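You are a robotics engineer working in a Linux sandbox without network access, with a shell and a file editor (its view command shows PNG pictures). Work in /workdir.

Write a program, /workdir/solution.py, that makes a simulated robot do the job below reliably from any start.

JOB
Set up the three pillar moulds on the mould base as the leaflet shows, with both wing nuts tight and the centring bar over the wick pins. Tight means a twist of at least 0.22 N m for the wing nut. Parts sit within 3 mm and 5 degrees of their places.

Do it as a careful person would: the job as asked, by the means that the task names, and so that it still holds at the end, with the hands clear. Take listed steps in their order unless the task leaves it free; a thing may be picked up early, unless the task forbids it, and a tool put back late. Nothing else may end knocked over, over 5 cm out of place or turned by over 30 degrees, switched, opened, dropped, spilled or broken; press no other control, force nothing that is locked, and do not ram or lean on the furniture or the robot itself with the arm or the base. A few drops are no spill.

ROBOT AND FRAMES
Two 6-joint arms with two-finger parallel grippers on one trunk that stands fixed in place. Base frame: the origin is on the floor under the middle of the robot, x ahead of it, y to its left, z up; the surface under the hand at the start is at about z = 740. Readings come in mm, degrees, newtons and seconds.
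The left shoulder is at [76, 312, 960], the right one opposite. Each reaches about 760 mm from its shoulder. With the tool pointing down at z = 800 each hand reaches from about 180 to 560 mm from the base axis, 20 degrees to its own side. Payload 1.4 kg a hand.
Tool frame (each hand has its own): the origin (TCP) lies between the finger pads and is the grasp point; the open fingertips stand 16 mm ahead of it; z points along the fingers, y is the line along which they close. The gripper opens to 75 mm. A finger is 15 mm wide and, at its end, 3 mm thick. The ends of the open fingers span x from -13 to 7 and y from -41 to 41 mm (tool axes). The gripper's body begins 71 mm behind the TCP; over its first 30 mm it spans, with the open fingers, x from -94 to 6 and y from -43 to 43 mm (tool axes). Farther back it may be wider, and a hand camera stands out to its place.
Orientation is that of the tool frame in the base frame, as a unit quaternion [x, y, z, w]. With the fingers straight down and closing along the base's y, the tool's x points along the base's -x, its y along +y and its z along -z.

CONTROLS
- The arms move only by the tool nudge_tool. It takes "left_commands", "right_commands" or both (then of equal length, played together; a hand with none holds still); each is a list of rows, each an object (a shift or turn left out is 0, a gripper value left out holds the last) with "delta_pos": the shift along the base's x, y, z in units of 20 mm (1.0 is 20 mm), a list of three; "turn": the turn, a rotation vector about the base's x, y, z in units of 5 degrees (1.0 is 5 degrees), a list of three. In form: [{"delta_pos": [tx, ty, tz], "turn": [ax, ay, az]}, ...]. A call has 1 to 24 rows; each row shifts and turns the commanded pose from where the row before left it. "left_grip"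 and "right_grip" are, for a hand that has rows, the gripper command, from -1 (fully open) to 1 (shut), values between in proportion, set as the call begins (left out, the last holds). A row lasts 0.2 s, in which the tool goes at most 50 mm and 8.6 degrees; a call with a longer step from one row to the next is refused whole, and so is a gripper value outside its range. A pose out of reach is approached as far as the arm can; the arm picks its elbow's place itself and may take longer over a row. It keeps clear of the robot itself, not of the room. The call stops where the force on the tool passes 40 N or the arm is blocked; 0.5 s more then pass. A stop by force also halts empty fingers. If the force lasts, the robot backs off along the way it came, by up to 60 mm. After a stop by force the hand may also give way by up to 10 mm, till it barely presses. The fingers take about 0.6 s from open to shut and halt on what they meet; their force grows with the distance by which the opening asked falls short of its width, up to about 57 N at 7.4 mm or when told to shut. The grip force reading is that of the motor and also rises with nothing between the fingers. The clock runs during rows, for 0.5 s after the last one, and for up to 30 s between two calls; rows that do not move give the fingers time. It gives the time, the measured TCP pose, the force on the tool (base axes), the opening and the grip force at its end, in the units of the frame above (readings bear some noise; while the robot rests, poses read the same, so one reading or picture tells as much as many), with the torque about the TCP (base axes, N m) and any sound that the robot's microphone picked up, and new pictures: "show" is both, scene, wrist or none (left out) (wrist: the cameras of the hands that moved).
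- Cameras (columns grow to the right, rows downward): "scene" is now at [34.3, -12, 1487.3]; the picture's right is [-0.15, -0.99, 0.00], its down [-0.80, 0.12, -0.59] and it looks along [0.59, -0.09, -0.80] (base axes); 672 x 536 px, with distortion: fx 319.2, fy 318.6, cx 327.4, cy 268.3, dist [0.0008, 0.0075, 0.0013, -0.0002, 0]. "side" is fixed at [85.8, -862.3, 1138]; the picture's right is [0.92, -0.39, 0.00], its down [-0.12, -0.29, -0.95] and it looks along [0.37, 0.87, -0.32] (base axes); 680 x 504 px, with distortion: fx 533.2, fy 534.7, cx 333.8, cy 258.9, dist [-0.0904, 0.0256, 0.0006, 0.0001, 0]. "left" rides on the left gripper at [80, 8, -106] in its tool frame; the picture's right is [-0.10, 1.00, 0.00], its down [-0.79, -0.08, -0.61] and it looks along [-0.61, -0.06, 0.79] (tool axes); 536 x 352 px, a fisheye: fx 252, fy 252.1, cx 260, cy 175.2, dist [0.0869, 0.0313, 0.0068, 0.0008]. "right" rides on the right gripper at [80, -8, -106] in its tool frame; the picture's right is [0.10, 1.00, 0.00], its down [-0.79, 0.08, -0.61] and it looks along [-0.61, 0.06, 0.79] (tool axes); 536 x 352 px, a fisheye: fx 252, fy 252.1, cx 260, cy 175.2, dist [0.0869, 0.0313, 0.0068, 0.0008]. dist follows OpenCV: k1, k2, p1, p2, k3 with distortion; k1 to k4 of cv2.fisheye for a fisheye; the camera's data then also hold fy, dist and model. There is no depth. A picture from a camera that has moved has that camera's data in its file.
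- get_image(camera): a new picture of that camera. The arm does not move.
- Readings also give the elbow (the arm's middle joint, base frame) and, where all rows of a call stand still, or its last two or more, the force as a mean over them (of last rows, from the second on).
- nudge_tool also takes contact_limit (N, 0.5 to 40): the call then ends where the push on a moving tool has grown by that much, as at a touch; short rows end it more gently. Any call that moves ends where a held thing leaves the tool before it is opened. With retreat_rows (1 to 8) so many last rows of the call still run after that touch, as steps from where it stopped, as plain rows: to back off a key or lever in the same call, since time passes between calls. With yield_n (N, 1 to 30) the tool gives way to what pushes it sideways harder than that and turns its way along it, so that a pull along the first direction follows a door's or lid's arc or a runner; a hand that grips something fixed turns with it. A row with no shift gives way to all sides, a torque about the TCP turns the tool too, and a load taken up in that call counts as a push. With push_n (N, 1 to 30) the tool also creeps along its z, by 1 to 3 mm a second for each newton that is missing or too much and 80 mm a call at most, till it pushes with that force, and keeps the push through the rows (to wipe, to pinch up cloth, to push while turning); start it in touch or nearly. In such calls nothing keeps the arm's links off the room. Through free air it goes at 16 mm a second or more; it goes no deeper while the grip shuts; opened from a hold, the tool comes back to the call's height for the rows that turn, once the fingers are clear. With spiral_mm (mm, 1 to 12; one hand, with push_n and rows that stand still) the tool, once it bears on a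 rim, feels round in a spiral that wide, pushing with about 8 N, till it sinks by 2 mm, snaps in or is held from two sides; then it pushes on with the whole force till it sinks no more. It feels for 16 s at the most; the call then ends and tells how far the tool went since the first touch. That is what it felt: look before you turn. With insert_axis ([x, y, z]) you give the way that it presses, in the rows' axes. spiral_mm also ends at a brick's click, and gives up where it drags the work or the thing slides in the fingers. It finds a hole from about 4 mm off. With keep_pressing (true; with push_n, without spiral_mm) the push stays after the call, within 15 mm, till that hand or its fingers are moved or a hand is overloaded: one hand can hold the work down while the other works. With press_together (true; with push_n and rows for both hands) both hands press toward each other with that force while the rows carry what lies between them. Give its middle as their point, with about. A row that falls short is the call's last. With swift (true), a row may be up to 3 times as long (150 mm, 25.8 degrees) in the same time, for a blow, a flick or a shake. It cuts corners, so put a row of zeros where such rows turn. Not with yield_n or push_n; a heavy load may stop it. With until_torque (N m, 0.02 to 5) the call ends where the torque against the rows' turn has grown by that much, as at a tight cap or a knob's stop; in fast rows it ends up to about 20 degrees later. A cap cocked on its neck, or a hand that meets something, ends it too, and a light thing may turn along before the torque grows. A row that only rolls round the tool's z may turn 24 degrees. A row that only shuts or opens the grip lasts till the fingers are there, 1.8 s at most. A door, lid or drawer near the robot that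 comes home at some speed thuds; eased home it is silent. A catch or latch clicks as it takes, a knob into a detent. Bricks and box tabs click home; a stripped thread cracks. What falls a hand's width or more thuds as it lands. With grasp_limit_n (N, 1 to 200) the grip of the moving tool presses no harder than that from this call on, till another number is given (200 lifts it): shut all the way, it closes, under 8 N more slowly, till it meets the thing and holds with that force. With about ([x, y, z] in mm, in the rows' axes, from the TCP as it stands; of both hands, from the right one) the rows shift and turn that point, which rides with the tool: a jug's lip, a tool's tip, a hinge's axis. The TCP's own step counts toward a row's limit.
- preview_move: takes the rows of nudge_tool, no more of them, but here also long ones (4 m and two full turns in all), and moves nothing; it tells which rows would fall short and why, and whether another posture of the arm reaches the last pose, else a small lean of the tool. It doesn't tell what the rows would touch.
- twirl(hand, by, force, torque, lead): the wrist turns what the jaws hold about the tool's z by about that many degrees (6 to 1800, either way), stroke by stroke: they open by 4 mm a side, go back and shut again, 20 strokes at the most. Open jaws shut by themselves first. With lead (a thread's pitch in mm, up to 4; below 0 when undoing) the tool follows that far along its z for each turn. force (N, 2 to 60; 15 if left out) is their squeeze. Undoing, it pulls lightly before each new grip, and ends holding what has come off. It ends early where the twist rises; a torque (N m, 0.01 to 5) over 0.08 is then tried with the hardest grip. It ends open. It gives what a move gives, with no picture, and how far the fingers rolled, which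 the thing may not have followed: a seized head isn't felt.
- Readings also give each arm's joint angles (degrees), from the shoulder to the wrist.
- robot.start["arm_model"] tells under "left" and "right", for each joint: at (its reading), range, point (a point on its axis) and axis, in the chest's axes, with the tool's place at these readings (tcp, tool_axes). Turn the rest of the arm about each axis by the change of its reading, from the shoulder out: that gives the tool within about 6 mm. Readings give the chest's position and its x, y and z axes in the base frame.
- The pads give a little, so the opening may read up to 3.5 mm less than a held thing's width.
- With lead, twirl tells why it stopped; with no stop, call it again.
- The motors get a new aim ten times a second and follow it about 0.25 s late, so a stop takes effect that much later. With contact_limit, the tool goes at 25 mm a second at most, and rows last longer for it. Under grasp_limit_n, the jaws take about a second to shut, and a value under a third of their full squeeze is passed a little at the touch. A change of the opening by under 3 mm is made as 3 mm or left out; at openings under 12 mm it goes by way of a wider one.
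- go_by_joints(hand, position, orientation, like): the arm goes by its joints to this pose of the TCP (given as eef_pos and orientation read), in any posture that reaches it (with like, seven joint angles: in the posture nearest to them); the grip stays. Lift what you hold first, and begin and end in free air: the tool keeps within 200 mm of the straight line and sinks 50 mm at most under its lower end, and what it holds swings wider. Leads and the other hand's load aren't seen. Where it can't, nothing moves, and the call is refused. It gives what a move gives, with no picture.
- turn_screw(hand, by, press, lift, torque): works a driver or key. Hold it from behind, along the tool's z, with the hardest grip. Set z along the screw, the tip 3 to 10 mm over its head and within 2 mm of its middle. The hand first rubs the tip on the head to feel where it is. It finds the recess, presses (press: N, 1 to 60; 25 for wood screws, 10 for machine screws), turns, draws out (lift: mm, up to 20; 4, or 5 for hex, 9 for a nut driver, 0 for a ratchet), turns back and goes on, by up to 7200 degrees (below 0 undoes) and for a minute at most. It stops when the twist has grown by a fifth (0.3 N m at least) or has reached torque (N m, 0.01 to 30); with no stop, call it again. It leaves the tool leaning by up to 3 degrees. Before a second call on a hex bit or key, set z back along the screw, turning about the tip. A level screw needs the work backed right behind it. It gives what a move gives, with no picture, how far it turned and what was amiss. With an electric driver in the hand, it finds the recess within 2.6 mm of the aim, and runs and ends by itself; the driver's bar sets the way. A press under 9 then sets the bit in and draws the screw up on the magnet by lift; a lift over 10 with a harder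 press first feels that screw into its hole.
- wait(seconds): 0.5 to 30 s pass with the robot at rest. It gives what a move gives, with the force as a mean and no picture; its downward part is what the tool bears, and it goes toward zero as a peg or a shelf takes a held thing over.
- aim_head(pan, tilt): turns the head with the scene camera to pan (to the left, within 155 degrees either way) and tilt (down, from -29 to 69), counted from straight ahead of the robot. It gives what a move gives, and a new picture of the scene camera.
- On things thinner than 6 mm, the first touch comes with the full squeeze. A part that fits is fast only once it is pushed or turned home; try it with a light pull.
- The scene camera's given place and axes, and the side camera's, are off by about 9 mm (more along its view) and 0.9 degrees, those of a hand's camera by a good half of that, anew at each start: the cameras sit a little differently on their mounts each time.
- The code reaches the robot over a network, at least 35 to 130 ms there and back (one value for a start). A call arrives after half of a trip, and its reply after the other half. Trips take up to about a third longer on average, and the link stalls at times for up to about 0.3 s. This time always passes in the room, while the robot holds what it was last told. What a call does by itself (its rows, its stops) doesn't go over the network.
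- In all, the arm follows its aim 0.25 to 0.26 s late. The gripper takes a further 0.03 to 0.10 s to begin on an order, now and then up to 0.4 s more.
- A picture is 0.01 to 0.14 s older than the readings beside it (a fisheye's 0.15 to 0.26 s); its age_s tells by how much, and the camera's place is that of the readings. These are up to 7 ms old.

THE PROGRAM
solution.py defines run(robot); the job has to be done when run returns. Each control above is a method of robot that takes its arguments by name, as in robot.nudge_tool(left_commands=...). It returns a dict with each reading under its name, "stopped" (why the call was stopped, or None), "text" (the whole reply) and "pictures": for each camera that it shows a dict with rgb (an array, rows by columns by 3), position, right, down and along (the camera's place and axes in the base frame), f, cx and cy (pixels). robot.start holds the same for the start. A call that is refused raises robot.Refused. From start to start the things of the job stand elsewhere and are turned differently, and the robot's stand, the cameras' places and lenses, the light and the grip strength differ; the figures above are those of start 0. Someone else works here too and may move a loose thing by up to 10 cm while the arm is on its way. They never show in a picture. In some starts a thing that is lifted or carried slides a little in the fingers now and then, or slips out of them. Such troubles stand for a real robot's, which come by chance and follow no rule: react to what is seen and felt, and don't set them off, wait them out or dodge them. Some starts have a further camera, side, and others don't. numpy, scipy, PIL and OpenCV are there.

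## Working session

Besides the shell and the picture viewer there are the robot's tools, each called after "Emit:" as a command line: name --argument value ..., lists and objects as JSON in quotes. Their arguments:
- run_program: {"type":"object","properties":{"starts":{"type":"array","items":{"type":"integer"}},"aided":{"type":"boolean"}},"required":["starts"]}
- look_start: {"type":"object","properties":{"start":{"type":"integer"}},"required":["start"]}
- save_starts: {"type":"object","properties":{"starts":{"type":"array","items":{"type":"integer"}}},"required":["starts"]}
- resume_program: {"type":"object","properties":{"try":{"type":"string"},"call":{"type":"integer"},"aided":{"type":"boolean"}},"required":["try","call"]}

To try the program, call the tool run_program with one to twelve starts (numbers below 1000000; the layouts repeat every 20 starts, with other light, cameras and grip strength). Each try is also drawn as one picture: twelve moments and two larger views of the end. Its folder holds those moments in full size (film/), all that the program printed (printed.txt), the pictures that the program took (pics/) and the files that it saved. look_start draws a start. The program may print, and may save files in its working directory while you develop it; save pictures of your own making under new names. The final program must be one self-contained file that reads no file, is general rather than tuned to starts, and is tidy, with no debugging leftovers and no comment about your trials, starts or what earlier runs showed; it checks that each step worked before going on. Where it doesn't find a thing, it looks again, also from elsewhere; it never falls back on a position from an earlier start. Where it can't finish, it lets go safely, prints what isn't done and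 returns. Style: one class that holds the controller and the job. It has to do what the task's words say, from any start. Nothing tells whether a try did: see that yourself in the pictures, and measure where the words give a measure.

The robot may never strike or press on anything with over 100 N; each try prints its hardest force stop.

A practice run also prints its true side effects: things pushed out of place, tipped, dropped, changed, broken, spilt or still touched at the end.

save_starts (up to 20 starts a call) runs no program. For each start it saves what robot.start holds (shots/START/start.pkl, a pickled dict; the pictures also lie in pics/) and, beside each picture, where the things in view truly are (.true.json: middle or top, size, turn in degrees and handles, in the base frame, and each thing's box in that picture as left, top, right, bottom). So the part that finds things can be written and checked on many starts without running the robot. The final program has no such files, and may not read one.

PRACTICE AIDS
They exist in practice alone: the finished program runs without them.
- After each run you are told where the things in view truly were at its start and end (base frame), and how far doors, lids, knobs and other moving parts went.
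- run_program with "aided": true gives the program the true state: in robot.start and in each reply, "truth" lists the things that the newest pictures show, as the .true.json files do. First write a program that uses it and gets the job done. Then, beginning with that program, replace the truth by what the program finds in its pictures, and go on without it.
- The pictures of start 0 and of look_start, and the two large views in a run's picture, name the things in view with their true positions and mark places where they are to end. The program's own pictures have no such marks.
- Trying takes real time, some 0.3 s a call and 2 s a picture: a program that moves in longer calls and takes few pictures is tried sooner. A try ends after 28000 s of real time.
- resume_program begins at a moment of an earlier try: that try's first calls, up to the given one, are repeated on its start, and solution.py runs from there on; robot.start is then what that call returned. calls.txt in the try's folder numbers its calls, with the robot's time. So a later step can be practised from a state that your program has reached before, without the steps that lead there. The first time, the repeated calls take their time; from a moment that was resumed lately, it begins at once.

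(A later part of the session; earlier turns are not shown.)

View /workdir/shots/0/pics/000_scene.png

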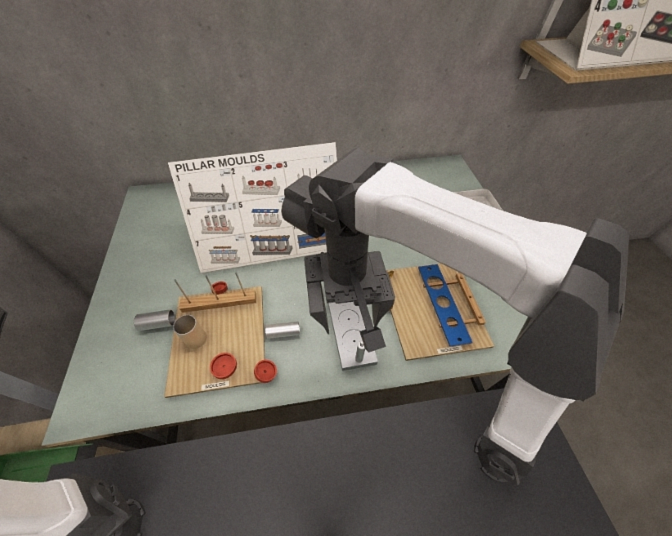

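```bash
cd /workdir; cat > t_list.py <<'E'
import json,glob
for s in range(20):
    th={}
    L=[]
    for f in sorted(glob.glob(f'shots/{s}/pics/*.true.json')):
        for t in json.load(open(f))['things']:
            k=(t['name'],tuple(t.get('centre',[])))
            if k not in th: th[k]=t
    print('== start',s, [f.split('_')[-1][:-10] for f in sorted(glob.glob(f'shots/{s}/pics/*.true.json'))])
    for k in sorted(th):
        t=th[k]
        print('  %-18s'%t['name'],t.get('centre'),t.get('size'),'yaw',t.get('yaw'),'tilt',t.get('tilt'),t.get('foot_top_z'))
E
python3 t_list.py > layouts.txt; head -c 29000 layouts.txt
```

```text
== start 0 ['left', 'right', 'scene', 'side']
  black bag          [140.0, 815.0, 949.0] None yaw None tilt None None
  centring bar       [410.0, -443.0, 764.0] [152.0, 16.0, 12.0] yaw -1.0 tilt 0 [758.0, 770.0]
  clamp board        [410.0, -345.0, 749.0] [220.0, 260.0, 18.0] yaw -90.0 tilt 0 [740.0, 758.0]
  clamp plate        [410.0, -371.0, 761.0] [236.0, 56.0, 6.0] yaw 0.0 tilt 0 [758.0, 764.0]
  large mould tube   [408.0, 257.0, 789.0] [49.0, 49.0, 80.0] yaw -85.0 tilt 0 [749.0, 829.0]
  large seal         [328.0, 187.0, 755.0] [57.0, 57.0, 13.0] yaw 122.0 tilt 0 [749.0, 762.0]
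  medium mould tube  [470.0, 360.0, 761.0] [41.0, 41.0, 80.0] yaw -179.0 tilt 90 [740.0, 781.0]
  medium seal        [301.0, 93.0, 755.0] [49.0, 49.0, 13.0] yaw -111.0 tilt 22 [737.0, 773.0]
  mould base         [400.0, -120.0, 798.0] [240.0, 84.0, 116.0] yaw -178.0 tilt 0 [740.0, 856.0]
  small mould tube   [396.0, 46.0, 757.0] [33.0, 33.0, 80.0] yaw -2.0 tilt 90 [733.0, 780.0]
  small seal         [549.0, 208.0, 753.0] [41.0, 41.0, 13.0] yaw -70.0 tilt 19 [738.0, 768.0]
  wick pin           [501.0, 135.0, 814.0] [4.0, 4.0, 126.0] yaw -90.0 tilt 1 [751.0, 877.0]
  wick pin           [501.0, 274.0, 814.0] [4.0, 4.0, 126.0] yaw -90.0 tilt 1 [751.0, 877.0]
  wick pin           [502.0, 204.0, 814.0] [4.0, 4.0, 126.0] yaw -90.0 tilt 1 [751.0, 877.0]
  wing nut           [423.0, -222.0, 748.0] [39.0, 15.0, 20.0] yaw 66.0 tilt 92 [735.0, 761.0]
  wing nut           [521.0, -255.0, 755.0] [39.0, 15.0, 20.0] yaw 103.0 tilt 116 [744.0, 766.0]
== start 1 ['left', 'right', 'scene', 'side']
  black bag          [140.0, 766.0, 949.0] None yaw None tilt None None
  centring bar       [390.0, -549.0, 746.0] [152.0, 16.0, 12.0] yaw -169.0 tilt 0 [740.0, 752.0]
  clamp board        [410.0, -395.0, 749.0] [220.0, 260.0, 18.0] yaw -90.0 tilt 0 [740.0, 758.0]
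  clamp plate        [410.0, -421.0, 761.0] [236.0, 56.0, 6.0] yaw 0.0 tilt 0 [758.0, 764.0]
  large mould tube   [474.0, 181.0, 789.0] [49.0, 49.0, 80.0] yaw 33.0 tilt 0 [749.0, 829.0]
  large seal         [311.0, 246.0, 755.0] [57.0, 57.0, 13.0] yaw 29.0 tilt 0 [749.0, 762.0]
  medium mould tube  [381.0, 174.0, 789.0] [41.0, 41.0, 80.0] yaw 97.0 tilt 0 [749.0, 829.0]
  medium seal        [338.0, 63.0, 755.0] [49.0, 49.0, 13.0] yaw 87.0 tilt 0 [749.0, 762.0]
  mould base         [382.0, -100.0, 798.0] [240.0, 84.0, 116.0] yaw 148.0 tilt 0 [740.0, 856.0]
  small mould tube   [485.0, 94.0, 789.0] [33.0, 33.0, 80.0] yaw -42.0 tilt 0 [749.0, 829.0]
  small seal         [303.0, 169.0, 753.0] [41.0, 41.0, 13.0] yaw 103.0 tilt 19 [739.0, 766.0]
  wick pin           [530.0, 248.0, 814.0] [4.0, 4.0, 126.0] yaw -87.0 tilt 1 [751.0, 877.0]
  wick pin           [534.0, 178.0, 814.0] [4.0, 4.0, 126.0] yaw -87.0 tilt 1 [751.0, 877.0]
  wick pin           [537.0, 109.0, 814.0] [4.0, 4.0, 126.0] yaw -87.0 tilt 1 [751.0, 877.0]
  wing nut           [311.0, -320.0, 755.0] [39.0, 15.0, 20.0] yaw 90.0 tilt 116 [744.0, 766.0]
  wing nut           [401.0, -361.0, 755.0] [39.0, 15.0, 20.0] yaw -157.0 tilt 116 [744.0, 766.0]
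== start 2 ['left', 'right', 'scene', 'side']
  black bag          [190.0, 766.0, 949.0] None yaw None tilt None None
  candle pack        [-90.0, 660.0, 989.0] [80.0, 75.0, 17.0] yaw 1.0 tilt 0 [981.0, 998.0]
  centring bar       [463.0, -561.0, 751.0] [152.0, 16.0, 12.0] yaw 87.0 tilt 4 [740.0, 762.0]
  clamp plate        [463.0, -415.0, 761.0] [236.0, 56.0, 6.0] yaw 1.0 tilt 0 [758.0, 764.0]
  large mould tube   [528.0, 168.0, 789.0] [49.0, 49.0, 80.0] yaw -113.0 tilt 0 [749.0, 829.0]
  large seal         [417.0, 268.0, 755.0] [57.0, 57.0, 13.0] yaw 134.0 tilt 0 [749.0, 762.0]
  medium mould tube  [526.0, 252.0, 789.0] [41.0, 41.0, 80.0] yaw -80.0 tilt 0 [749.0, 829.0]
  medium seal        [486.0, 59.0, 755.0] [49.0, 49.0, 13.0] yaw 59.0 tilt 0 [749.0, 762.0]
  mould base         [405.0, -63.0, 798.0] [240.0, 84.0, 116.0] yaw 175.0 tilt 0 [740.0, 856.0]
  small mould tube   [410.0, 168.0, 789.0] [33.0, 33.0, 80.0] yaw 95.0 tilt 0 [749.0, 829.0]
  small seal         [604.0, 41.0, 753.0] [41.0, 41.0, 13.0] yaw 16.0 tilt 20 [738.0, 768.0]
  wick pin           [562.0, 82.0, 814.0] [4.0, 4.0, 126.0] yaw -97.0 tilt 1 [751.0, 877.0]
  wick pin           [571.0, 151.0, 814.0] [4.0, 4.0, 126.0] yaw -97.0 tilt 1 [751.0, 877.0]
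  wick pin           [579.0, 220.0, 814.0] [4.0, 4.0, 126.0] yaw -97.0 tilt 1 [751.0, 877.0]
  wing nut           [405.0, -272.0, 749.0] [39.0, 15.0, 20.0] yaw 4.0 tilt 80 [740.0, 758.0]
  wing nut           [538.0, -348.0, 755.0] [39.0, 15.0, 20.0] yaw -99.0 tilt 116 [744.0, 766.0]
== start 3 ['left', 'right', 'scene', 'side']
  black bag          [240.0, 716.0, 949.0] None yaw None tilt None None
  candle pack        [-40.0, 610.0, 989.0] [80.0, 75.0, 17.0] yaw 1.0 tilt 0 [981.0, 998.0]
  centring bar       [516.0, -635.0, 746.0] [152.0, 16.0, 12.0] yaw 30.0 tilt 0 [740.0, 752.0]
  clamp plate        [510.0, -471.0, 761.0] [236.0, 56.0, 6.0] yaw 0.0 tilt 0 [758.0, 764.0]
  large mould tube   [571.0, 123.0, 789.0] [49.0, 49.0, 80.0] yaw 7.0 tilt 0 [749.0, 829.0]
  large seal         [387.0, 195.0, 755.0] [57.0, 57.0, 13.0] yaw -50.0 tilt 0 [749.0, 762.0]
  medium mould tube  [553.0, 270.0, 761.0] [41.0, 41.0, 80.0] yaw -3.0 tilt 90 [731.0, 790.0]
  medium seal        [478.0, 5.0, 755.0] [49.0, 49.0, 13.0] yaw -159.0 tilt 0 [749.0, 762.0]
  mould base         [484.0, -177.0, 798.0] [240.0, 84.0, 116.0] yaw 148.0 tilt 0 [740.0, 856.0]
  small mould tube   [481.0, 79.0, 789.0] [33.0, 33.0, 80.0] yaw -6.0 tilt 0 [749.0, 829.0]
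  small seal         [423.0, 101.0, 755.0] [41.0, 41.0, 13.0] yaw -7.0 tilt 0 [749.0, 762.0]
  wick pin           [607.0, 179.0, 814.0] [4.0, 4.0, 126.0] yaw -86.0 tilt 1 [751.0, 877.0]
  wick pin           [612.0, 109.0, 814.0] [4.0, 4.0, 126.0] yaw -86.0 tilt 1 [751.0, 877.0]
  wick pin           [616.0, 40.0, 814.0] [4.0, 4.0, 126.0] yaw -86.0 tilt 1 [751.0, 877.0]
  wing nut           [396.0, -319.0, 746.0] [39.0, 15.0, 20.0] yaw -158.0 tilt 116 [735.0, 757.0]
  wing nut           [456.0, -396.0, 755.0] [39.0, 15.0, 20.0] yaw 33.0 tilt 116 [744.0, 766.0]
== start 4 ['left', 'right', 'scene', 'side']
  black bag          [140.0, 766.0, 949.0] None yaw None tilt None None
  centring bar       [357.0, -512.0, 753.0] [152.0, 16.0, 12.0] yaw 20.0 tilt 13 [740.0, 767.0]
  clamp board        [410.0, -395.0, 749.0] [220.0, 260.0, 18.0] yaw -90.0 tilt 0 [740.0, 758.0]
  clamp plate        [410.0, -421.0, 761.0] [236.0, 56.0, 6.0] yaw 0.0 tilt 0 [758.0, 764.0]
  large mould tube   [405.0, 136.0, 789.0] [49.0, 49.0, 80.0] yaw -8.0 tilt 0 [749.0, 829.0]
  large seal         [351.0, 247.0, 755.0] [57.0, 57.0, 13.0] yaw 37.0 tilt 0 [749.0, 762.0]
  medium mould tube  [453.0, 256.0, 789.0] [41.0, 41.0, 80.0] yaw -176.0 tilt 0 [749.0, 829.0]
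  medium seal        [274.0, 54.0, 752.0] [49.0, 49.0, 13.0] yaw 109.0 tilt 14 [738.0, 766.0]
  mould base         [435.0, -111.0, 798.0] [240.0, 84.0, 116.0] yaw 39.0 tilt 0 [740.0, 856.0]
  small mould tube   [324.0, -6.0, 757.0] [33.0, 33.0, 80.0] yaw 0.0 tilt 90 [733.0, 781.0]
  small seal         [289.0, 154.0, 755.0] [41.0, 41.0, 13.0] yaw -63.0 tilt 0 [749.0, 762.0]
  wick pin           [503.0, 228.0, 814.0] [4.0, 4.0, 126.0] yaw -88.0 tilt 1 [751.0, 877.0]
  wick pin           [506.0, 158.0, 814.0] [4.0, 4.0, 126.0] yaw -88.0 tilt 1 [751.0, 877.0]
  wick pin           [508.0, 89.0, 814.0] [4.0, 4.0, 126.0] yaw -88.0 tilt 1 [751.0, 877.0]
  wing nut           [313.0, -278.0, 749.0] [39.0, 15.0, 20.0] yaw 75.0 tilt 87 [734.0, 763.0]
  wing nut           [402.0, -328.0, 755.0] [39.0, 15.0, 20.0] yaw 60.0 tilt 116 [744.0, 766.0]
== start 5 ['left', 'right', 'scene', 'side']
  black bag          [140.0, 816.0, 949.0] None yaw None tilt None None
  centring bar       [419.0, -509.0, 751.0] [152.0, 16.0, 12.0] yaw -107.0 tilt 4 [740.0, 762.0]
  clamp board        [410.0, -345.0, 749.0] [220.0, 260.0, 18.0] yaw -90.0 tilt 0 [740.0, 758.0]
  clamp plate        [410.0, -371.0, 761.0] [236.0, 56.0, 6.0] yaw 0.0 tilt 0 [758.0, 764.0]
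  large mould tube   [290.0, 210.0, 789.0] [49.0, 49.0, 80.0] yaw 174.0 tilt 0 [749.0, 829.0]
  large seal         [353.0, 329.0, 752.0] [57.0, 57.0, 13.0] yaw -178.0 tilt 12 [739.0, 765.0]
  medium mould tube  [462.0, 263.0, 789.0] [41.0, 41.0, 80.0] yaw 99.0 tilt 0 [749.0, 829.0]
  medium seal        [407.0, 88.0, 754.0] [49.0, 49.0, 13.0] yaw -89.0 tilt 21 [739.0, 769.0]
  mould base         [396.0, -34.0, 798.0] [240.0, 84.0, 116.0] yaw 171.0 tilt 0 [740.0, 856.0]
  small mould tube   [582.0, 165.0, 777.0] [33.0, 33.0, 80.0] yaw 180.0 tilt 53 [739.0, 815.0]
  small seal         [269.0, 131.0, 752.0] [41.0, 41.0, 13.0] yaw -115.0 tilt 16 [738.0, 766.0]
  wick pin           [503.0, 129.0, 814.0] [4.0, 4.0, 126.0] yaw -91.0 tilt 1 [751.0, 877.0]
  wick pin           [506.0, 199.0, 814.0] [4.0, 4.0, 126.0] yaw -91.0 tilt 1 [751.0, 877.0]
  wick pin           [507.0, 269.0, 814.0] [4.0, 4.0, 126.0] yaw -91.0 tilt 1 [751.0, 877.0]
  wing nut           [393.0, -303.0, 755.0] [39.0, 15.0, 20.0] yaw -48.0 tilt 116 [744.0, 766.0]
  wing nut           [558.0, -260.0, 750.0] [39.0, 15.0, 20.0] yaw -87.0 tilt 0 [740.0, 760.0]
== start 6 ['left', 'right', 'scene', 'side']
  black bag          [240.0, 815.0, 949.0] None yaw None tilt None None
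  candle pack        [-40.0, 710.0, 989.0] [80.0, 75.0, 17.0] yaw 1.0 tilt 0 [981.0, 998.0]
  centring bar       [480.0, -490.0, 751.0] [152.0, 16.0, 12.0] yaw 34.0 tilt 6 [740.0, 762.0]
  clamp plate        [494.0, -367.0, 761.0] [236.0, 56.0, 6.0] yaw 1.0 tilt 0 [758.0, 764.0]
  large mould tube   [560.0, 218.0, 789.0] [49.0, 49.0, 80.0] yaw -63.0 tilt 0 [749.0, 829.0]
  large seal         [388.0, 251.0, 755.0] [57.0, 57.0, 13.0] yaw -114.0 tilt 0 [749.0, 762.0]
  medium mould tube  [514.0, 302.0, 789.0] [41.0, 41.0, 80.0] yaw 91.0 tilt 0 [749.0, 829.0]
  medium seal        [456.0, 126.0, 755.0] [49.0, 49.0, 13.0] yaw -82.0 tilt 0 [749.0, 762.0]
  mould base         [517.0, -85.0, 798.0] [240.0, 84.0, 116.0] yaw 100.0 tilt 0 [740.0, 856.0]
  small mould tube   [532.0, 152.0, 789.0] [33.0, 33.0, 80.0] yaw 14.0 tilt 0 [749.0, 829.0]
  small seal         [383.0, 153.0, 752.0] [41.0, 41.0, 13.0] yaw -20.0 tilt 18 [738.0, 767.0]
  wick pin           [599.0, 289.0, 814.0] [4.0, 4.0, 126.0] yaw -82.0 tilt 1 [751.0, 877.0]
  wick pin           [609.0, 220.0, 814.0] [4.0, 4.0, 126.0] yaw -82.0 tilt 1 [751.0, 877.0]
  wick pin           [617.0, 151.0, 814.0] [4.0, 4.0, 126.0] yaw -82.0 tilt 1 [751.0, 877.0]
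  wing nut           [367.0, -249.0, 754.0] [39.0, 15.0, 20.0] yaw -165.0 tilt 137 [736.0, 772.0]
  wing nut           [377.0, -303.0, 755.0] [39.0, 15.0, 20.0] yaw -64.0 tilt 116 [744.0, 766.0]
== start 7 ['left', 'right', 'scene', 'side']
  black bag          [90.0, 766.0, 949.0] None yaw None tilt None None
  centring bar       [404.0, -539.0, 752.0] [152.0, 16.0, 12.0] yaw 94.0 tilt 5 [740.0, 764.0]
  clamp board        [360.0, -395.0, 749.0] [220.0, 260.0, 18.0] yaw -90.0 tilt 0 [740.0, 758.0]
  clamp plate        [360.0, -421.0, 761.0] [236.0, 56.0, 6.0] yaw 0.0 tilt 0 [758.0, 764.0]
  large mould tube   [367.0, 195.0, 789.0] [49.0, 49.0, 80.0] yaw 89.0 tilt 0 [749.0, 829.0]
  large seal         [281.0, 152.0, 755.0] [57.0, 57.0, 13.0] yaw 91.0 tilt 0 [749.0, 762.0]
  medium mould tube  [376.0, 334.0, 761.0] [41.0, 41.0, 80.0] yaw 176.0 tilt 90 [734.0, 788.0]
  medium seal        [498.0, 91.0, 753.0] [49.0, 49.0, 13.0] yaw -96.0 tilt 17 [739.0, 768.0]
  mould base         [376.0, -114.0, 798.0] [240.0, 84.0, 116.0] yaw -149.0 tilt 0 [740.0, 856.0]
  small mould tube   [279.0, -17.0, 757.0] [33.0, 33.0, 80.0] yaw -180.0 tilt 90 [736.0, 778.0]
  small seal         [497.0, 216.0, 753.0] [41.0, 41.0, 13.0] yaw -98.0 tilt 21 [739.0, 768.0]
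  wick pin           [451.0, 85.0, 814.0] [4.0, 4.0, 126.0] yaw -90.0 tilt 1 [751.0, 877.0]
  wick pin           [451.0, 154.0, 814.0] [4.0, 4.0, 126.0] yaw -90.0 tilt 1 [751.0, 877.0]
  wick pin           [451.0, 224.0, 814.0] [4.0, 4.0, 126.0] yaw -90.0 tilt 1 [751.0, 877.0]
  wing nut           [287.0, -341.0, 755.0] [39.0, 15.0, 20.0] yaw -5.0 tilt 116 [744.0, 766.0]
  wing nut           [406.0, -290.0, 755.0] [39.0, 15.0, 20.0] yaw 45.0 tilt 116 [744.0, 766.0]
== start 8 ['left', 'right', 'scene', 'side']
  black bag          [90.0, 715.0, 949.0] None yaw None tilt None None
  centring bar       [271.0, -585.0, 746.0] [152.0, 16.0, 12.0] yaw -167.0 tilt 0 [740.0, 752.0]
  clamp board        [360.0, -445.0, 749.0] [220.0, 260.0, 18.0] yaw -90.0 tilt 0 [740.0, 758.0]
  clamp plate        [360.0, -471.0, 761.0] [236.0, 56.0, 6.0] yaw 0.0 tilt 0 [758.0, 764.0]
  large mould tube   [363.0, 126.0, 789.0] [49.0, 49.0, 80.0] yaw -4.0 tilt 0 [749.0, 829.0]
  large seal         [300.0, 201.0, 755.0] [57.0, 57.0, 13.0] yaw 165.0 tilt 0 [749.0, 762.0]
  medium mould tube  [307.0, 48.0, 789.0] [41.0, 41.0, 80.0] yaw -37.0 tilt 0 [749.0, 829.0]
  medium seal        [230.0, 33.0, 754.0] [49.0, 49.0, 13.0] yaw 50.0 tilt 20 [736.0, 772.0]
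  mould base         [353.0, -206.0, 798.0] [240.0, 84.0, 116.0] yaw 178.0 tilt 0 [740.0, 856.0]
  small mould tube   [393.0, 194.0, 789.0] [33.0, 33.0, 80.0] yaw -105.0 tilt 0 [749.0, 829.0]
  small seal         [502.0, 138.0, 752.0] [41.0, 41.0, 13.0] yaw -116.0 tilt 18 [737.0, 767.0]
  wick pin           [452.0, 185.0, 814.0] [4.0, 4.0, 126.0] yaw -89.0 tilt 1 [751.0, 877.0]
  wick pin           [453.0, 115.0, 814.0] [4.0, 4.0, 126.0] yaw -89.0 tilt 1 [751.0, 877.0]
  wick pin           [454.0, 46.0, 814.0] [4.0, 4.0, 126.0] yaw -89.0 tilt 1 [751.0, 877.0]
  wing nut           [296.0, -332.0, 750.0] [39.0, 15.0, 20.0] yaw 16.0 tilt 74 [738.0, 762.0]
  wing nut           [396.0, -360.0, 755.0] [39.0, 15.0, 20.0] yaw -115.0 tilt 116 [744.0, 766.0]
== start 9 ['left', 'right', 'scene', 'side']
  black bag          [190.0, 665.0, 949.0] None yaw None tilt None None
  centring bar       [420.0, -662.0, 756.0] [152.0, 16.0, 12.0] yaw 105.0 tilt 7 [740.0, 771.0]
  clamp board        [460.0, -495.0, 749.0] [220.0, 260.0, 18.0] yaw -90.0 tilt 0 [740.0, 758.0]
  clamp plate        [460.0, -521.0, 761.0] [236.0, 56.0, 6.0] yaw 0.0 tilt 0 [758.0, 764.0]
  large mould tube   [459.0, 57.0, 789.0] [49.0, 49.0, 80.0] yaw 24.0 tilt 0 [749.0, 829.0]
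  large seal         [367.0, 164.0, 755.0] [57.0, 57.0, 13.0] yaw -47.0 tilt 0 [749.0, 762.0]
  medium mould tube  [483.0, 161.0, 789.0] [41.0, 41.0, 80.0] yaw 13.0 tilt 0 [749.0, 829.0]
  medium seal        [355.0, -60.0, 754.0] [49.0, 49.0, 13.0] yaw -3.0 tilt 20 [739.0, 769.0]
  mould base         [441.0, -280.0, 798.0] [240.0, 84.0, 116.0] yaw -178.0 tilt 0 [740.0, 856.0]
  small mould tube   [578.0, 214.0, 757.0] [33.0, 33.0, 80.0] yaw -7.0 tilt 90 [735.0, 778.0]
  small seal         [323.0, 9.0, 753.0] [41.0, 41.0, 13.0] yaw 71.0 tilt 21 [738.0, 769.0]
  wick pin           [551.0, -15.0, 814.0] [4.0, 4.0, 126.0] yaw -90.0 tilt 1 [751.0, 877.0]
  wick pin           [552.0, 54.0, 814.0] [4.0, 4.0, 126.0] yaw -90.0 tilt 1 [751.0, 877.0]
  wick pin           [552.0, 124.0, 814.0] [4.0, 4.0, 126.0] yaw -90.0 tilt 1 [751.0, 877.0]
  wing nut           [319.0, -454.0, 748.0] [39.0, 15.0, 20.0] yaw -63.0 tilt 135 [736.0, 760.0]
  wing nut           [367.0, -390.0, 754.0] [39.0, 15.0, 20.0] yaw 105.0 tilt 137 [736.0, 772.0]
== start 10 ['left', 'right', 'scene', 'side']
  black bag          [240.0, 716.0, 949.0] None yaw None tilt None None
  candle pack        [-40.0, 610.0, 989.0] [80.0, 75.0, 17.0] yaw 1.0 tilt 0 [981.0, 998.0]
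  centring bar       [448.0, -604.0, 746.0] [152.0, 16.0, 12.0] yaw 153.0 tilt 0 [740.0, 752.0]
  clamp plate        [510.0, -471.0, 761.0] [236.0, 56.0, 6.0] yaw 0.0 tilt 0 [758.0, 764.0]
  large mould tube   [698.0, 77.0, 765.0] [49.0, 49.0, 80.0] yaw 87.0 tilt 90 [730.0, 799.0]
  large seal         [368.0, 105.0, 753.0] [57.0, 57.0, 13.0] yaw -13.0 tilt 13 [739.0, 767.0]
  medium mould tube  [466.0, 272.0, 761.0] [41.0, 41.0, 80.0] yaw -177.0 tilt 90 [731.0, 790.0]
  medium seal        [366.0, 184.0, 752.0] [49.0, 49.0, 13.0] yaw -101.0 tilt 14 [739.0, 766.0]
  mould base         [478.0, -157.0, 798.0] [240.0, 84.0, 116.0] yaw -70.0 tilt 0 [740.0, 856.0]
  small mould tube   [480.0, 94.0, 789.0] [33.0, 33.0, 80.0] yaw -143.0 tilt 0 [749.0, 829.0]
  small seal         [447.0, 160.0, 755.0] [41.0, 41.0, 13.0] yaw 77.0 tilt 0 [749.0, 762.0]
  wick pin           [601.0, 35.0, 814.0] [4.0, 4.0, 126.0] yaw -90.0 tilt 1 [751.0, 877.0]
  wick pin           [601.0, 104.0, 814.0] [4.0, 4.0, 126.0] yaw -90.0 tilt 1 [751.0, 877.0]
  wick pin           [601.0, 174.0, 814.0] [4.0, 4.0, 126.0] yaw -90.0 tilt 1 [751.0, 877.0]
  wing nut           [493.0, -350.0, 755.0] [39.0, 15.0, 20.0] yaw -150.0 tilt 116 [744.0, 766.0]
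  wing nut           [614.0, -534.0, 755.0] [39.0, 15.0, 20.0] yaw -110.0 tilt 116 [744.0, 766.0]
== start 11 ['left', 'right', 'scene', 'side']
  black bag          [190.0, 815.0, 949.0] None yaw None tilt None None
  centring bar       [366.0, -447.0, 760.0] [152.0, 16.0, 12.0] yaw -178.0 tilt 8 [744.0, 776.0]
  clamp board        [460.0, -345.0, 749.0] [220.0, 260.0, 18.0] yaw -90.0 tilt 0 [740.0, 758.0]
  clamp plate        [460.0, -371.0, 761.0] [236.0, 56.0, 6.0] yaw 0.0 tilt 0 [758.0, 764.0]
  large mould tube   [477.0, 162.0, 789.0] [49.0, 49.0, 80.0] yaw 94.0 tilt 0 [749.0, 829.0]
  large seal         [370.0, 275.0, 755.0] [57.0, 57.0, 13.0] yaw -114.0 tilt 0 [749.0, 762.0]
  medium mould tube  [447.0, 45.0, 761.0] [41.0, 41.0, 80.0] yaw -177.0 tilt 90 [734.0, 788.0]
  medium seal        [342.0, 80.0, 752.0] [49.0, 49.0, 13.0] yaw -52.0 tilt 14 [738.0, 767.0]
  mould base         [427.0, -111.0, 798.0] [240.0, 84.0, 116.0] yaw 159.0 tilt 0 [740.0, 856.0]
  small mould tube   [647.0, 216.0, 757.0] [33.0, 33.0, 80.0] yaw -88.0 tilt 90 [733.0, 780.0]
  small seal         [605.0, 146.0, 752.0] [41.0, 41.0, 13.0] yaw 25.0 tilt 15 [738.0, 765.0]
  wick pin           [550.0, 135.0, 814.0] [4.0, 4.0, 126.0] yaw -90.0 tilt 1 [751.0, 877.0]
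  wick pin           [552.0, 204.0, 814.0] [4.0, 4.0, 126.0] yaw -90.0 tilt 1 [751.0, 877.0]
  wick pin           [552.0, 274.0, 814.0] [4.0, 4.0, 126.0] yaw -90.0 tilt 1 [751.0, 877.0]
  wing nut           [404.0, -253.0, 755.0] [39.0, 15.0, 20.0] yaw 99.0 tilt 116 [744.0, 766.0]
  wing nut           [555.0, -282.0, 755.0] [39.0, 15.0, 20.0] yaw -161.0 tilt 116 [744.0, 766.0]
== start 12 ['left', 'right', 'scene', 'side']
  black bag          [190.0, 716.0, 949.0] None yaw None tilt None None
  candle pack        [-90.0, 610.0, 989.0] [80.0, 75.0, 17.0] yaw 1.0 tilt 0 [981.0, 998.0]
  centring bar       [420.0, -614.0, 746.0] [152.0, 16.0, 12.0] yaw -161.0 tilt 0 [740.0, 752.0]
  clamp plate        [460.0, -471.0, 761.0] [236.0, 56.0, 6.0] yaw 0.0 tilt 0 [758.0, 764.0]
  large mould tube   [474.0, 103.0, 789.0] [49.0, 49.0, 80.0] yaw -93.0 tilt 0 [749.0, 829.0]
  large seal         [364.0, 193.0, 755.0] [57.0, 57.0, 13.0] yaw 38.0 tilt 0 [749.0, 762.0]
  medium mould tube  [665.0, 138.0, 761.0] [41.0, 41.0, 80.0] yaw 103.0 tilt 90 [737.0, 785.0]
  medium seal        [331.0, 67.0, 755.0] [49.0, 49.0, 13.0] yaw 146.0 tilt 0 [749.0, 762.0]
  mould base         [482.0, -173.0, 798.0] [240.0, 84.0, 116.0] yaw 16.0 tilt 0 [740.0, 856.0]
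  small mould tube   [414.0, 108.0, 789.0] [33.0, 33.0, 80.0] yaw 171.0 tilt 0 [749.0, 829.0]
  small seal         [448.0, 230.0, 752.0] [41.0, 41.0, 13.0] yaw 133.0 tilt 16 [738.0, 766.0]
  wick pin           [548.0, 30.0, 814.0] [4.0, 4.0, 126.0] yaw -93.0 tilt 1 [751.0, 877.0]
  wick pin           [553.0, 99.0, 814.0] [4.0, 4.0, 126.0] yaw -93.0 tilt 1 [751.0, 877.0]
  wick pin           [557.0, 169.0, 814.0] [4.0, 4.0, 126.0] yaw -93.0 tilt 1 [751.0, 877.0]
  wing nut           [372.0, -347.0, 755.0] [39.0, 15.0, 20.0] yaw -79.0 tilt 116 [744.0, 766.0]
  wing nut           [604.0, -365.0, 746.0] [39.0, 15.0, 20.0] yaw -78.0 tilt 95 [738.0, 755.0]
== start 13 ['left', 'right', 'scene', 'side']
  black bag          [90.0, 816.0, 949.0] None yaw None tilt None None
  centring bar       [309.0, -486.0, 751.0] [152.0, 16.0, 12.0] yaw 28.0 tilt 7 [740.0, 762.0]
  clamp board        [360.0, -345.0, 749.0] [220.0, 260.0, 18.0] yaw -90.0 tilt 0 [740.0, 758.0]
  clamp plate        [360.0, -371.0, 761.0] [236.0, 56.0, 6.0] yaw 0.0 tilt 0 [758.0, 764.0]
  large mould tube   [359.0, 156.0, 789.0] [49.0, 49.0, 80.0] yaw 180.0 tilt 0 [749.0, 829.0]
  large seal         [238.0, 299.0, 755.0] [57.0, 57.0, 13.0] yaw 114.0 tilt 0 [749.0, 762.0]
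  medium mould tube  [399.0, 291.0, 789.0] [41.0, 41.0, 80.0] yaw -170.0 tilt 0 [749.0, 829.0]
  medium seal        [244.0, 215.0, 755.0] [49.0, 49.0, 13.0] yaw -126.0 tilt 0 [749.0, 762.0]
  mould base         [326.0, -75.0, 798.0] [240.0, 84.0, 116.0] yaw 59.0 tilt 0 [740.0, 856.0]
  small mould tube   [551.0, 276.0, 757.0] [33.0, 33.0, 80.0] yaw 93.0 tilt 90 [735.0, 778.0]
  small seal         [311.0, 320.0, 755.0] [41.0, 41.0, 13.0] yaw -93.0 tilt 0 [749.0, 762.0]
  wick pin           [450.0, 307.0, 814.0] [4.0, 4.0, 126.0] yaw -87.0 tilt 1 [751.0, 877.0]
  wick pin           [454.0, 238.0, 814.0] [4.0, 4.0, 126.0] yaw -87.0 tilt 1 [751.0, 877.0]
  wick pin           [457.0, 168.0, 814.0] [4.0, 4.0, 126.0] yaw -87.0 tilt 1 [751.0, 877.0]
  wing nut           [259.0, -278.0, 755.0] [39.0, 15.0, 20.0] yaw -28.0 tilt 116 [744.0, 766.0]
  wing nut           [429.0, -224.0, 748.0] [39.0, 15.0, 20.0] yaw -167.0 tilt 138 [736.0, 761.0]
== start 14 ['left', 'right', 'scene', 'side']
  black bag          [140.0, 766.0, 949.0] None yaw None tilt None None
  centring bar       [364.0, -527.0, 752.0] [152.0, 16.0, 12.0] yaw -143.0 tilt 7 [740.0, 765.0]
  clamp board        [410.0, -395.0, 749.0] [220.0, 260.0, 18.0] yaw -90.0 tilt 0 [740.0, 758.0]
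  clamp plate        [410.0, -421.0, 761.0] [236.0, 56.0, 6.0] yaw 0.0 tilt 0 [758.0, 764.0]
  large mould tube   [408.0, 157.0, 789.0] [49.0, 49.0, 80.0] yaw 44.0 tilt 0 [749.0, 829.0]
  large seal         [334.0, 258.0, 755.0] [57.0, 57.0, 13.0] yaw 98.0 tilt 0 [749.0, 762.0]
  medium mould tube  [601.0, 177.0, 761.0] [41.0, 41.0, 80.0] yaw 94.0 tilt 90 [731.0, 790.0]
  medium seal        [276.0, 79.0, 754.0] [49.0, 49.0, 13.0] yaw -66.0 tilt 20 [737.0, 772.0]
  mould base         [395.0, -113.0, 798.0] [240.0, 84.0, 116.0] yaw -30.0 tilt 0 [740.0, 856.0]
  small mould tube   [464.0, 62.0, 789.0] [33.0, 33.0, 80.0] yaw -163.0 tilt 0 [749.0, 829.0]
  small seal         [289.0, 155.0, 755.0] [41.0, 41.0, 13.0] yaw 45.0 tilt 0 [749.0, 762.0]
  wick pin           [501.0, 85.0, 814.0] [4.0, 4.0, 126.0] yaw -90.0 tilt 1 [751.0, 877.0]
  wick pin           [501.0, 154.0, 814.0] [4.0, 4.0, 126.0] yaw -90.0 tilt 1 [751.0, 877.0]
  wick pin           [501.0, 224.0, 814.0] [4.0, 4.0, 126.0] yaw -90.0 tilt 1 [751.0, 877.0]
  wing nut           [356.0, -306.0, 755.0] [39.0, 15.0, 20.0] yaw -152.0 tilt 116 [744.0, 766.0]
  wing nut           [493.0, -313.0, 755.0] [39.0, 15.0, 20.0] yaw -87.0 tilt 116 [744.0, 766.0]
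== start 15 ['left', 'right', 'scene', 'side']
  centring bar       [496.0, -546.0, 752.0] [152.0, 16.0, 12.0] yaw 115.0 tilt 5 [740.0, 763.0]
  clamp board        [460.0, -395.0, 749.0] [220.0, 260.0, 18.0] yaw -90.0 tilt 0 [740.0, 758.0]
  clamp plate        [460.0, -421.0, 761.0] [236.0, 56.0, 6.0] yaw 0.0 tilt 0 [758.0, 764.0]
  large mould tube   [414.0, 81.0, 789.0] [49.0, 49.0, 80.0] yaw -95.0 tilt 0 [749.0, 829.0]
  large seal         [386.0, 257.0, 755.0] [57.0, 57.0, 13.0] yaw 93.0 tilt 0 [749.0, 762.0]
  medium mould tube  [457.0, 258.0, 789.0] [41.0, 41.0, 80.0] yaw 30.0 tilt 0 [749.0, 829.0]
  medium seal        [319.0, 37.0, 752.0] [49.0, 49.0, 13.0] yaw -122.0 tilt 15 [737.0, 767.0]
  mould base         [455.0, -118.0, 798.0] [240.0, 84.0, 116.0] yaw -29.0 tilt 0 [740.0, 856.0]
  seal board         [460.0, 155.0, 755.0] [220.0, 260.0, 31.0] yaw -90.0 tilt 0 [740.0, 771.0]
  small mould tube   [591.0, 332.0, 757.0] [33.0, 33.0, 80.0] yaw 166.0 tilt 90 [735.0, 779.0]
  small seal         [596.0, 97.0, 754.0] [41.0, 41.0, 13.0] yaw 21.0 tilt 23 [738.0, 770.0]
  wick pin           [551.0, 85.0, 814.0] [4.0, 4.0, 126.0] yaw -90.0 tilt 1 [751.0, 877.0]
  wick pin           [551.0, 154.0, 814.0] [4.0, 4.0, 126.0] yaw -90.0 tilt 1 [751.0, 877.0]
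  wick pin           [551.0, 224.0, 814.0] [4.0, 4.0, 126.0] yaw -90.0 tilt 1 [751.0, 877.0]
  wing nut           [383.0, -347.0, 755.0] [39.0, 15.0, 20.0] yaw -130.0 tilt 116 [744.0, 766.0]
  wing nut           [540.0, -337.0, 755.0] [39.0, 15.0, 20.0] yaw 74.0 tilt 116 [744.0, 766.0]
== start 16 ['left', 'right', 'scene', 'side']
  centring bar       [346.0, -445.0, 746.0] [152.0, 16.0, 12.0] yaw 25.0 tilt 0 [740.0, 752.0]
  clamp board        [410.0, -295.0, 749.0] [220.0, 260.0, 18.0] yaw -90.0 tilt 0 [740.0, 758.0]
  clamp plate        [410.0, -321.0, 761.0] [236.0, 56.0, 6.0] yaw 0.0 tilt 0 [758.0, 764.0]
  large mould tube   [605.0, 313.0, 765.0] [49.0, 49.0, 80.0] yaw 85.0 tilt 90 [740.0, 789.0]
  large seal         [305.0, 370.0, 754.0] [57.0, 57.0, 13.0] yaw 118.0 tilt 17 [737.0, 772.0]
  medium mould tube  [407.0, 193.0, 789.0] [41.0, 41.0, 80.0] yaw -15.0 tilt 0 [749.0, 829.0]
  medium seal        [276.0, 147.0, 754.0] [49.0, 49.0, 13.0] yaw -78.0 tilt 20 [738.0, 771.0]
  mould base         [351.0, -32.0, 798.0] [240.0, 84.0, 116.0] yaw 103.0 tilt 0 [740.0, 856.0]
  seal board         [410.0, 255.0, 755.0] [220.0, 260.0, 31.0] yaw -90.0 tilt 0 [740.0, 771.0]
  small mould tube   [458.0, 410.0, 757.0] [33.0, 33.0, 80.0] yaw -177.0 tilt 90 [738.0, 776.0]
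  small seal         [276.0, 212.0, 754.0] [41.0, 41.0, 13.0] yaw 89.0 tilt 25 [739.0, 769.0]
  wick pin           [501.0, 185.0, 814.0] [4.0, 4.0, 126.0] yaw -90.0 tilt 1 [751.0, 877.0]
  wick pin           [501.0, 254.0, 814.0] [4.0, 4.0, 126.0] yaw -90.0 tilt 1 [751.0, 877.0]
  wick pin           [501.0, 324.0, 814.0] [4.0, 4.0, 126.0] yaw -90.0 tilt 1 [751.0, 877.0]
  wing nut           [483.0, -175.0, 750.0] [39.0, 15.0, 20.0] yaw -131.0 tilt 119 [734.0, 766.0]
  wing nut           [491.0, -243.0, 755.0] [39.0, 15.0, 20.0] yaw 65.0 tilt 116 [744.0, 766.0]
== start 17 ['left', 'right', 'scene', 'side']
  black bag          [190.0, 865.0, 949.0] None yaw None tilt None None
  centring bar       [415.0, -473.0, 746.0] [152.0, 16.0, 12.0] yaw -131.0 tilt 0 [740.0, 752.0]
  clamp board        [460.0, -295.0, 749.0] [220.0, 260.0, 18.0] yaw -90.0 tilt 0 [740.0, 758.0]
  clamp plate        [460.0, -321.0, 761.0] [236.0, 56.0, 6.0] yaw 0.0 tilt 0 [758.0, 764.0]
  large mould tube   [351.0, 84.0, 765.0] [49.0, 49.0, 80.0] yaw -9.0 tilt 90 [730.0, 799.0]
  large seal         [387.0, 314.0, 755.0] [57.0, 57.0, 13.0] yaw -88.0 tilt 0 [749.0, 762.0]
  medium mould tube  [465.0, 272.0, 789.0] [41.0, 41.0, 80.0] yaw -100.0 tilt 0 [749.0, 829.0]
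  medium seal        [605.0, 178.0, 753.0] [49.0, 49.0, 13.0] yaw 86.0 tilt 16 [739.0, 766.0]
  mould base         [481.0, -36.0, 798.0] [240.0, 84.0, 116.0] yaw 20.0 tilt 0 [740.0, 856.0]
  small mould tube   [503.0, 196.0, 789.0] [33.0, 33.0, 80.0] yaw -27.0 tilt 0 [749.0, 829.0]
  small seal         [387.0, 225.0, 755.0] [41.0, 41.0, 13.0] yaw -68.0 tilt 0 [749.0, 762.0]
  wick pin           [551.0, 316.0, 814.0] [4.0, 4.0, 126.0] yaw -88.0 tilt 1 [751.0, 877.0]
  wick pin           [553.0, 247.0, 814.0] [4.0, 4.0, 126.0] yaw -88.0 tilt 1 [751.0, 877.0]
  wick pin           [555.0, 177.0, 814.0] [4.0, 4.0, 126.0] yaw -88.0 tilt 1 [751.0, 877.0]
  wing nut           [353.0, -214.0, 755.0] [39.0, 15.0, 20.0] yaw 85.0 tilt 116 [744.0, 766.0]
  wing nut           [407.0, -190.0, 755.0] [39.0, 15.0, 20.0] yaw -51.0 tilt 95 [747.0, 764.0]
== start 18 ['left', 'right', 'scene', 'side']
  black bag          [140.0, 866.0, 949.0] None yaw None tilt None None
  centring bar       [382.0, -444.0, 752.0] [152.0, 16.0, 12.0] yaw -126.0 tilt 5 [740.0, 763.0]
  clamp board        [410.0, -295.0, 749.0] [220.0, 260.0, 18.0] yaw -90.0 tilt 0 [740.0, 758.0]
  clamp plate        [410.0, -321.0, 761.0] [236.0, 56.0, 6.0] yaw 0.0 tilt 0 [758.0, 764.0]
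  large mould tube   [353.0, 157.0, 789.0] [49.0, 49.0, 80.0] yaw -121.0 tilt 0 [749.0, 829.0]
  large seal         [424.0, 287.0, 755.0] [57.0, 57.0, 13.0] yaw 74.0 tilt 0 [749.0, 762.0]
  medium mould tube  [419.0, 428.0, 761.0] [41.0, 41.0, 80.0] yaw -172.0 tilt 90 [734.0, 788.0]
  medium seal        [273.0, 322.0, 752.0] [49.0, 49.0, 13.0] yaw 177.0 tilt 14 [739.0, 765.0]
  mould base         [412.0, -57.0, 798.0] [240.0, 84.0, 116.0] yaw 168.0 tilt 0 [740.0, 856.0]
  small mould tube   [449.0, 191.0, 789.0] [33.0, 33.0, 80.0] yaw -82.0 tilt 0 [749.0, 829.0]
  small seal         [319.0, 255.0, 755.0] [41.0, 41.0, 13.0] yaw -171.0 tilt 0 [749.0, 762.0]
  wick pin           [509.0, 343.0, 814.0] [4.0, 4.0, 126.0] yaw -82.0 tilt 1 [751.0, 877.0]
  wick pin           [518.0, 273.0, 814.0] [4.0, 4.0, 126.0] yaw -82.0 tilt 1 [751.0, 877.0]
  wick pin           [527.0, 205.0, 814.0] [4.0, 4.0, 126.0] yaw -82
```

```bash
cd /workdir; mkdir -p v; python3 -c "
from PIL import Image
for k in range(5):
    W=Image.new('RGB',(1344,1072))
    for i in range(4):
        W.paste(Image.open(f'shots/{k*4+i}/pics/000_scene.png'),((i%2)*672,(i//2)*536))
    W.save(f'v/sheet{k}.png')
"
```

```text
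(no output)
```

View /workdir/v/sheet0.png

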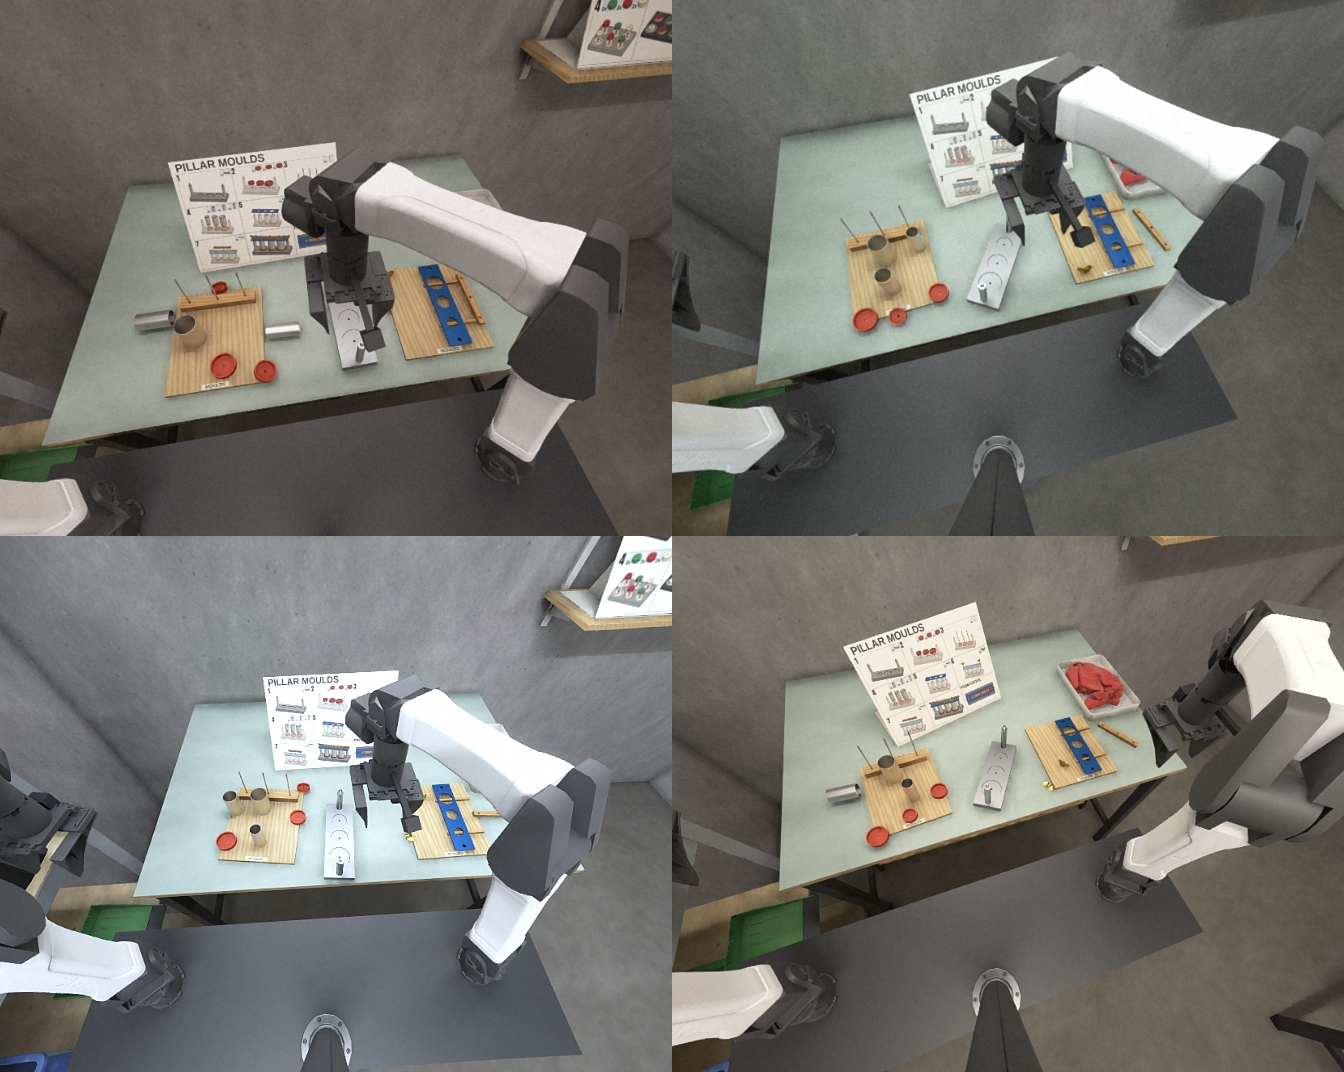

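```bash
cd /workdir; tail -n 22 layouts.txt; python3 -c "
from PIL import Image
for k in range(2):
    W=Image.new('RGB',(1500,1200))
    for i in range(8):
        s=4+k*8+i
        im=Image.open(f'shots/{s}/pics/000_scene.png').crop((70,60,570,430)).resize((500,370))
        W.paste(im,((i%3)*500,(i//3)*380))
    W.save(f'v/sheetb{k}.png')
"
```

```text
  wick pin           [509.0, 343.0, 814.0] [4.0, 4.0, 126.0] yaw -82.0 tilt 1 [751.0, 877.0]
  wick pin           [518.0, 273.0, 814.0] [4.0, 4.0, 126.0] yaw -82.0 tilt 1 [751.0, 877.0]
  wick pin           [527.0, 205.0, 814.0] [4.0, 4.0, 126.0] yaw -82.0 tilt 1 [751.0, 877.0]
  wing nut           [442.0, -174.0, 748.0] [39.0, 15.0, 20.0] yaw -80.0 tilt 91 [735.0, 761.0]
  wing nut           [522.0, -253.0, 755.0] [39.0, 15.0, 20.0] yaw -179.0 tilt 116 [744.0, 766.0]
== start 19 ['left', 'right', 'scene', 'side']
  centring bar       [351.0, -372.0, 753.0] [152.0, 16.0, 12.0] yaw 43.0 tilt 7 [740.0, 765.0]
  clamp board        [405.0, -241.0, 749.0] [220.0, 260.0, 18.0] yaw -89.0 tilt 0 [740.0, 758.0]
  clamp plate        [405.0, -267.0, 761.0] [236.0, 56.0, 6.0] yaw 1.0 tilt 0 [758.0, 764.0]
  large mould tube   [278.0, 433.0, 784.0] [49.0, 49.0, 80.0] yaw 54.0 tilt 12 [738.0, 830.0]
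  large seal         [452.0, 402.0, 755.0] [57.0, 57.0, 13.0] yaw -170.0 tilt 0 [749.0, 762.0]
  medium mould tube  [588.0, 331.0, 761.0] [41.0, 41.0, 80.0] yaw -96.0 tilt 90 [740.0, 782.0]
  medium seal        [420.0, 251.0, 755.0] [49.0, 49.0, 13.0] yaw 172.0 tilt 0 [749.0, 762.0]
  mould base         [441.0, 77.0, 798.0] [240.0, 84.0, 116.0] yaw 8.0 tilt 0 [740.0, 856.0]
  seal board         [410.0, 305.0, 755.0] [220.0, 260.0, 31.0] yaw -90.0 tilt 0 [740.0, 771.0]
  small mould tube   [590.0, 264.0, 757.0] [33.0, 33.0, 80.0] yaw -89.0 tilt 90 [733.0, 780.0]
  small seal         [434.0, 323.0, 755.0] [41.0, 41.0, 13.0] yaw 178.0 tilt 0 [749.0, 762.0]
  wick pin           [500.0, 235.0, 814.0] [4.0, 4.0, 126.0] yaw -90.0 tilt 1 [751.0, 877.0]
  wick pin           [502.0, 304.0, 814.0] [4.0, 4.0, 126.0] yaw -90.0 tilt 1 [751.0, 877.0]
  wick pin           [502.0, 374.0, 814.0] [4.0, 4.0, 126.0] yaw -90.0 tilt 1 [751.0, 877.0]
  wing nut           [335.0, -142.0, 755.0] [39.0, 15.0, 20.0] yaw -60.0 tilt 116 [744.0, 766.0]
  wing nut           [491.0, -201.0, 755.0] [39.0, 15.0, 20.0] yaw 102.0 tilt 116 [744.0, 766.0]
```

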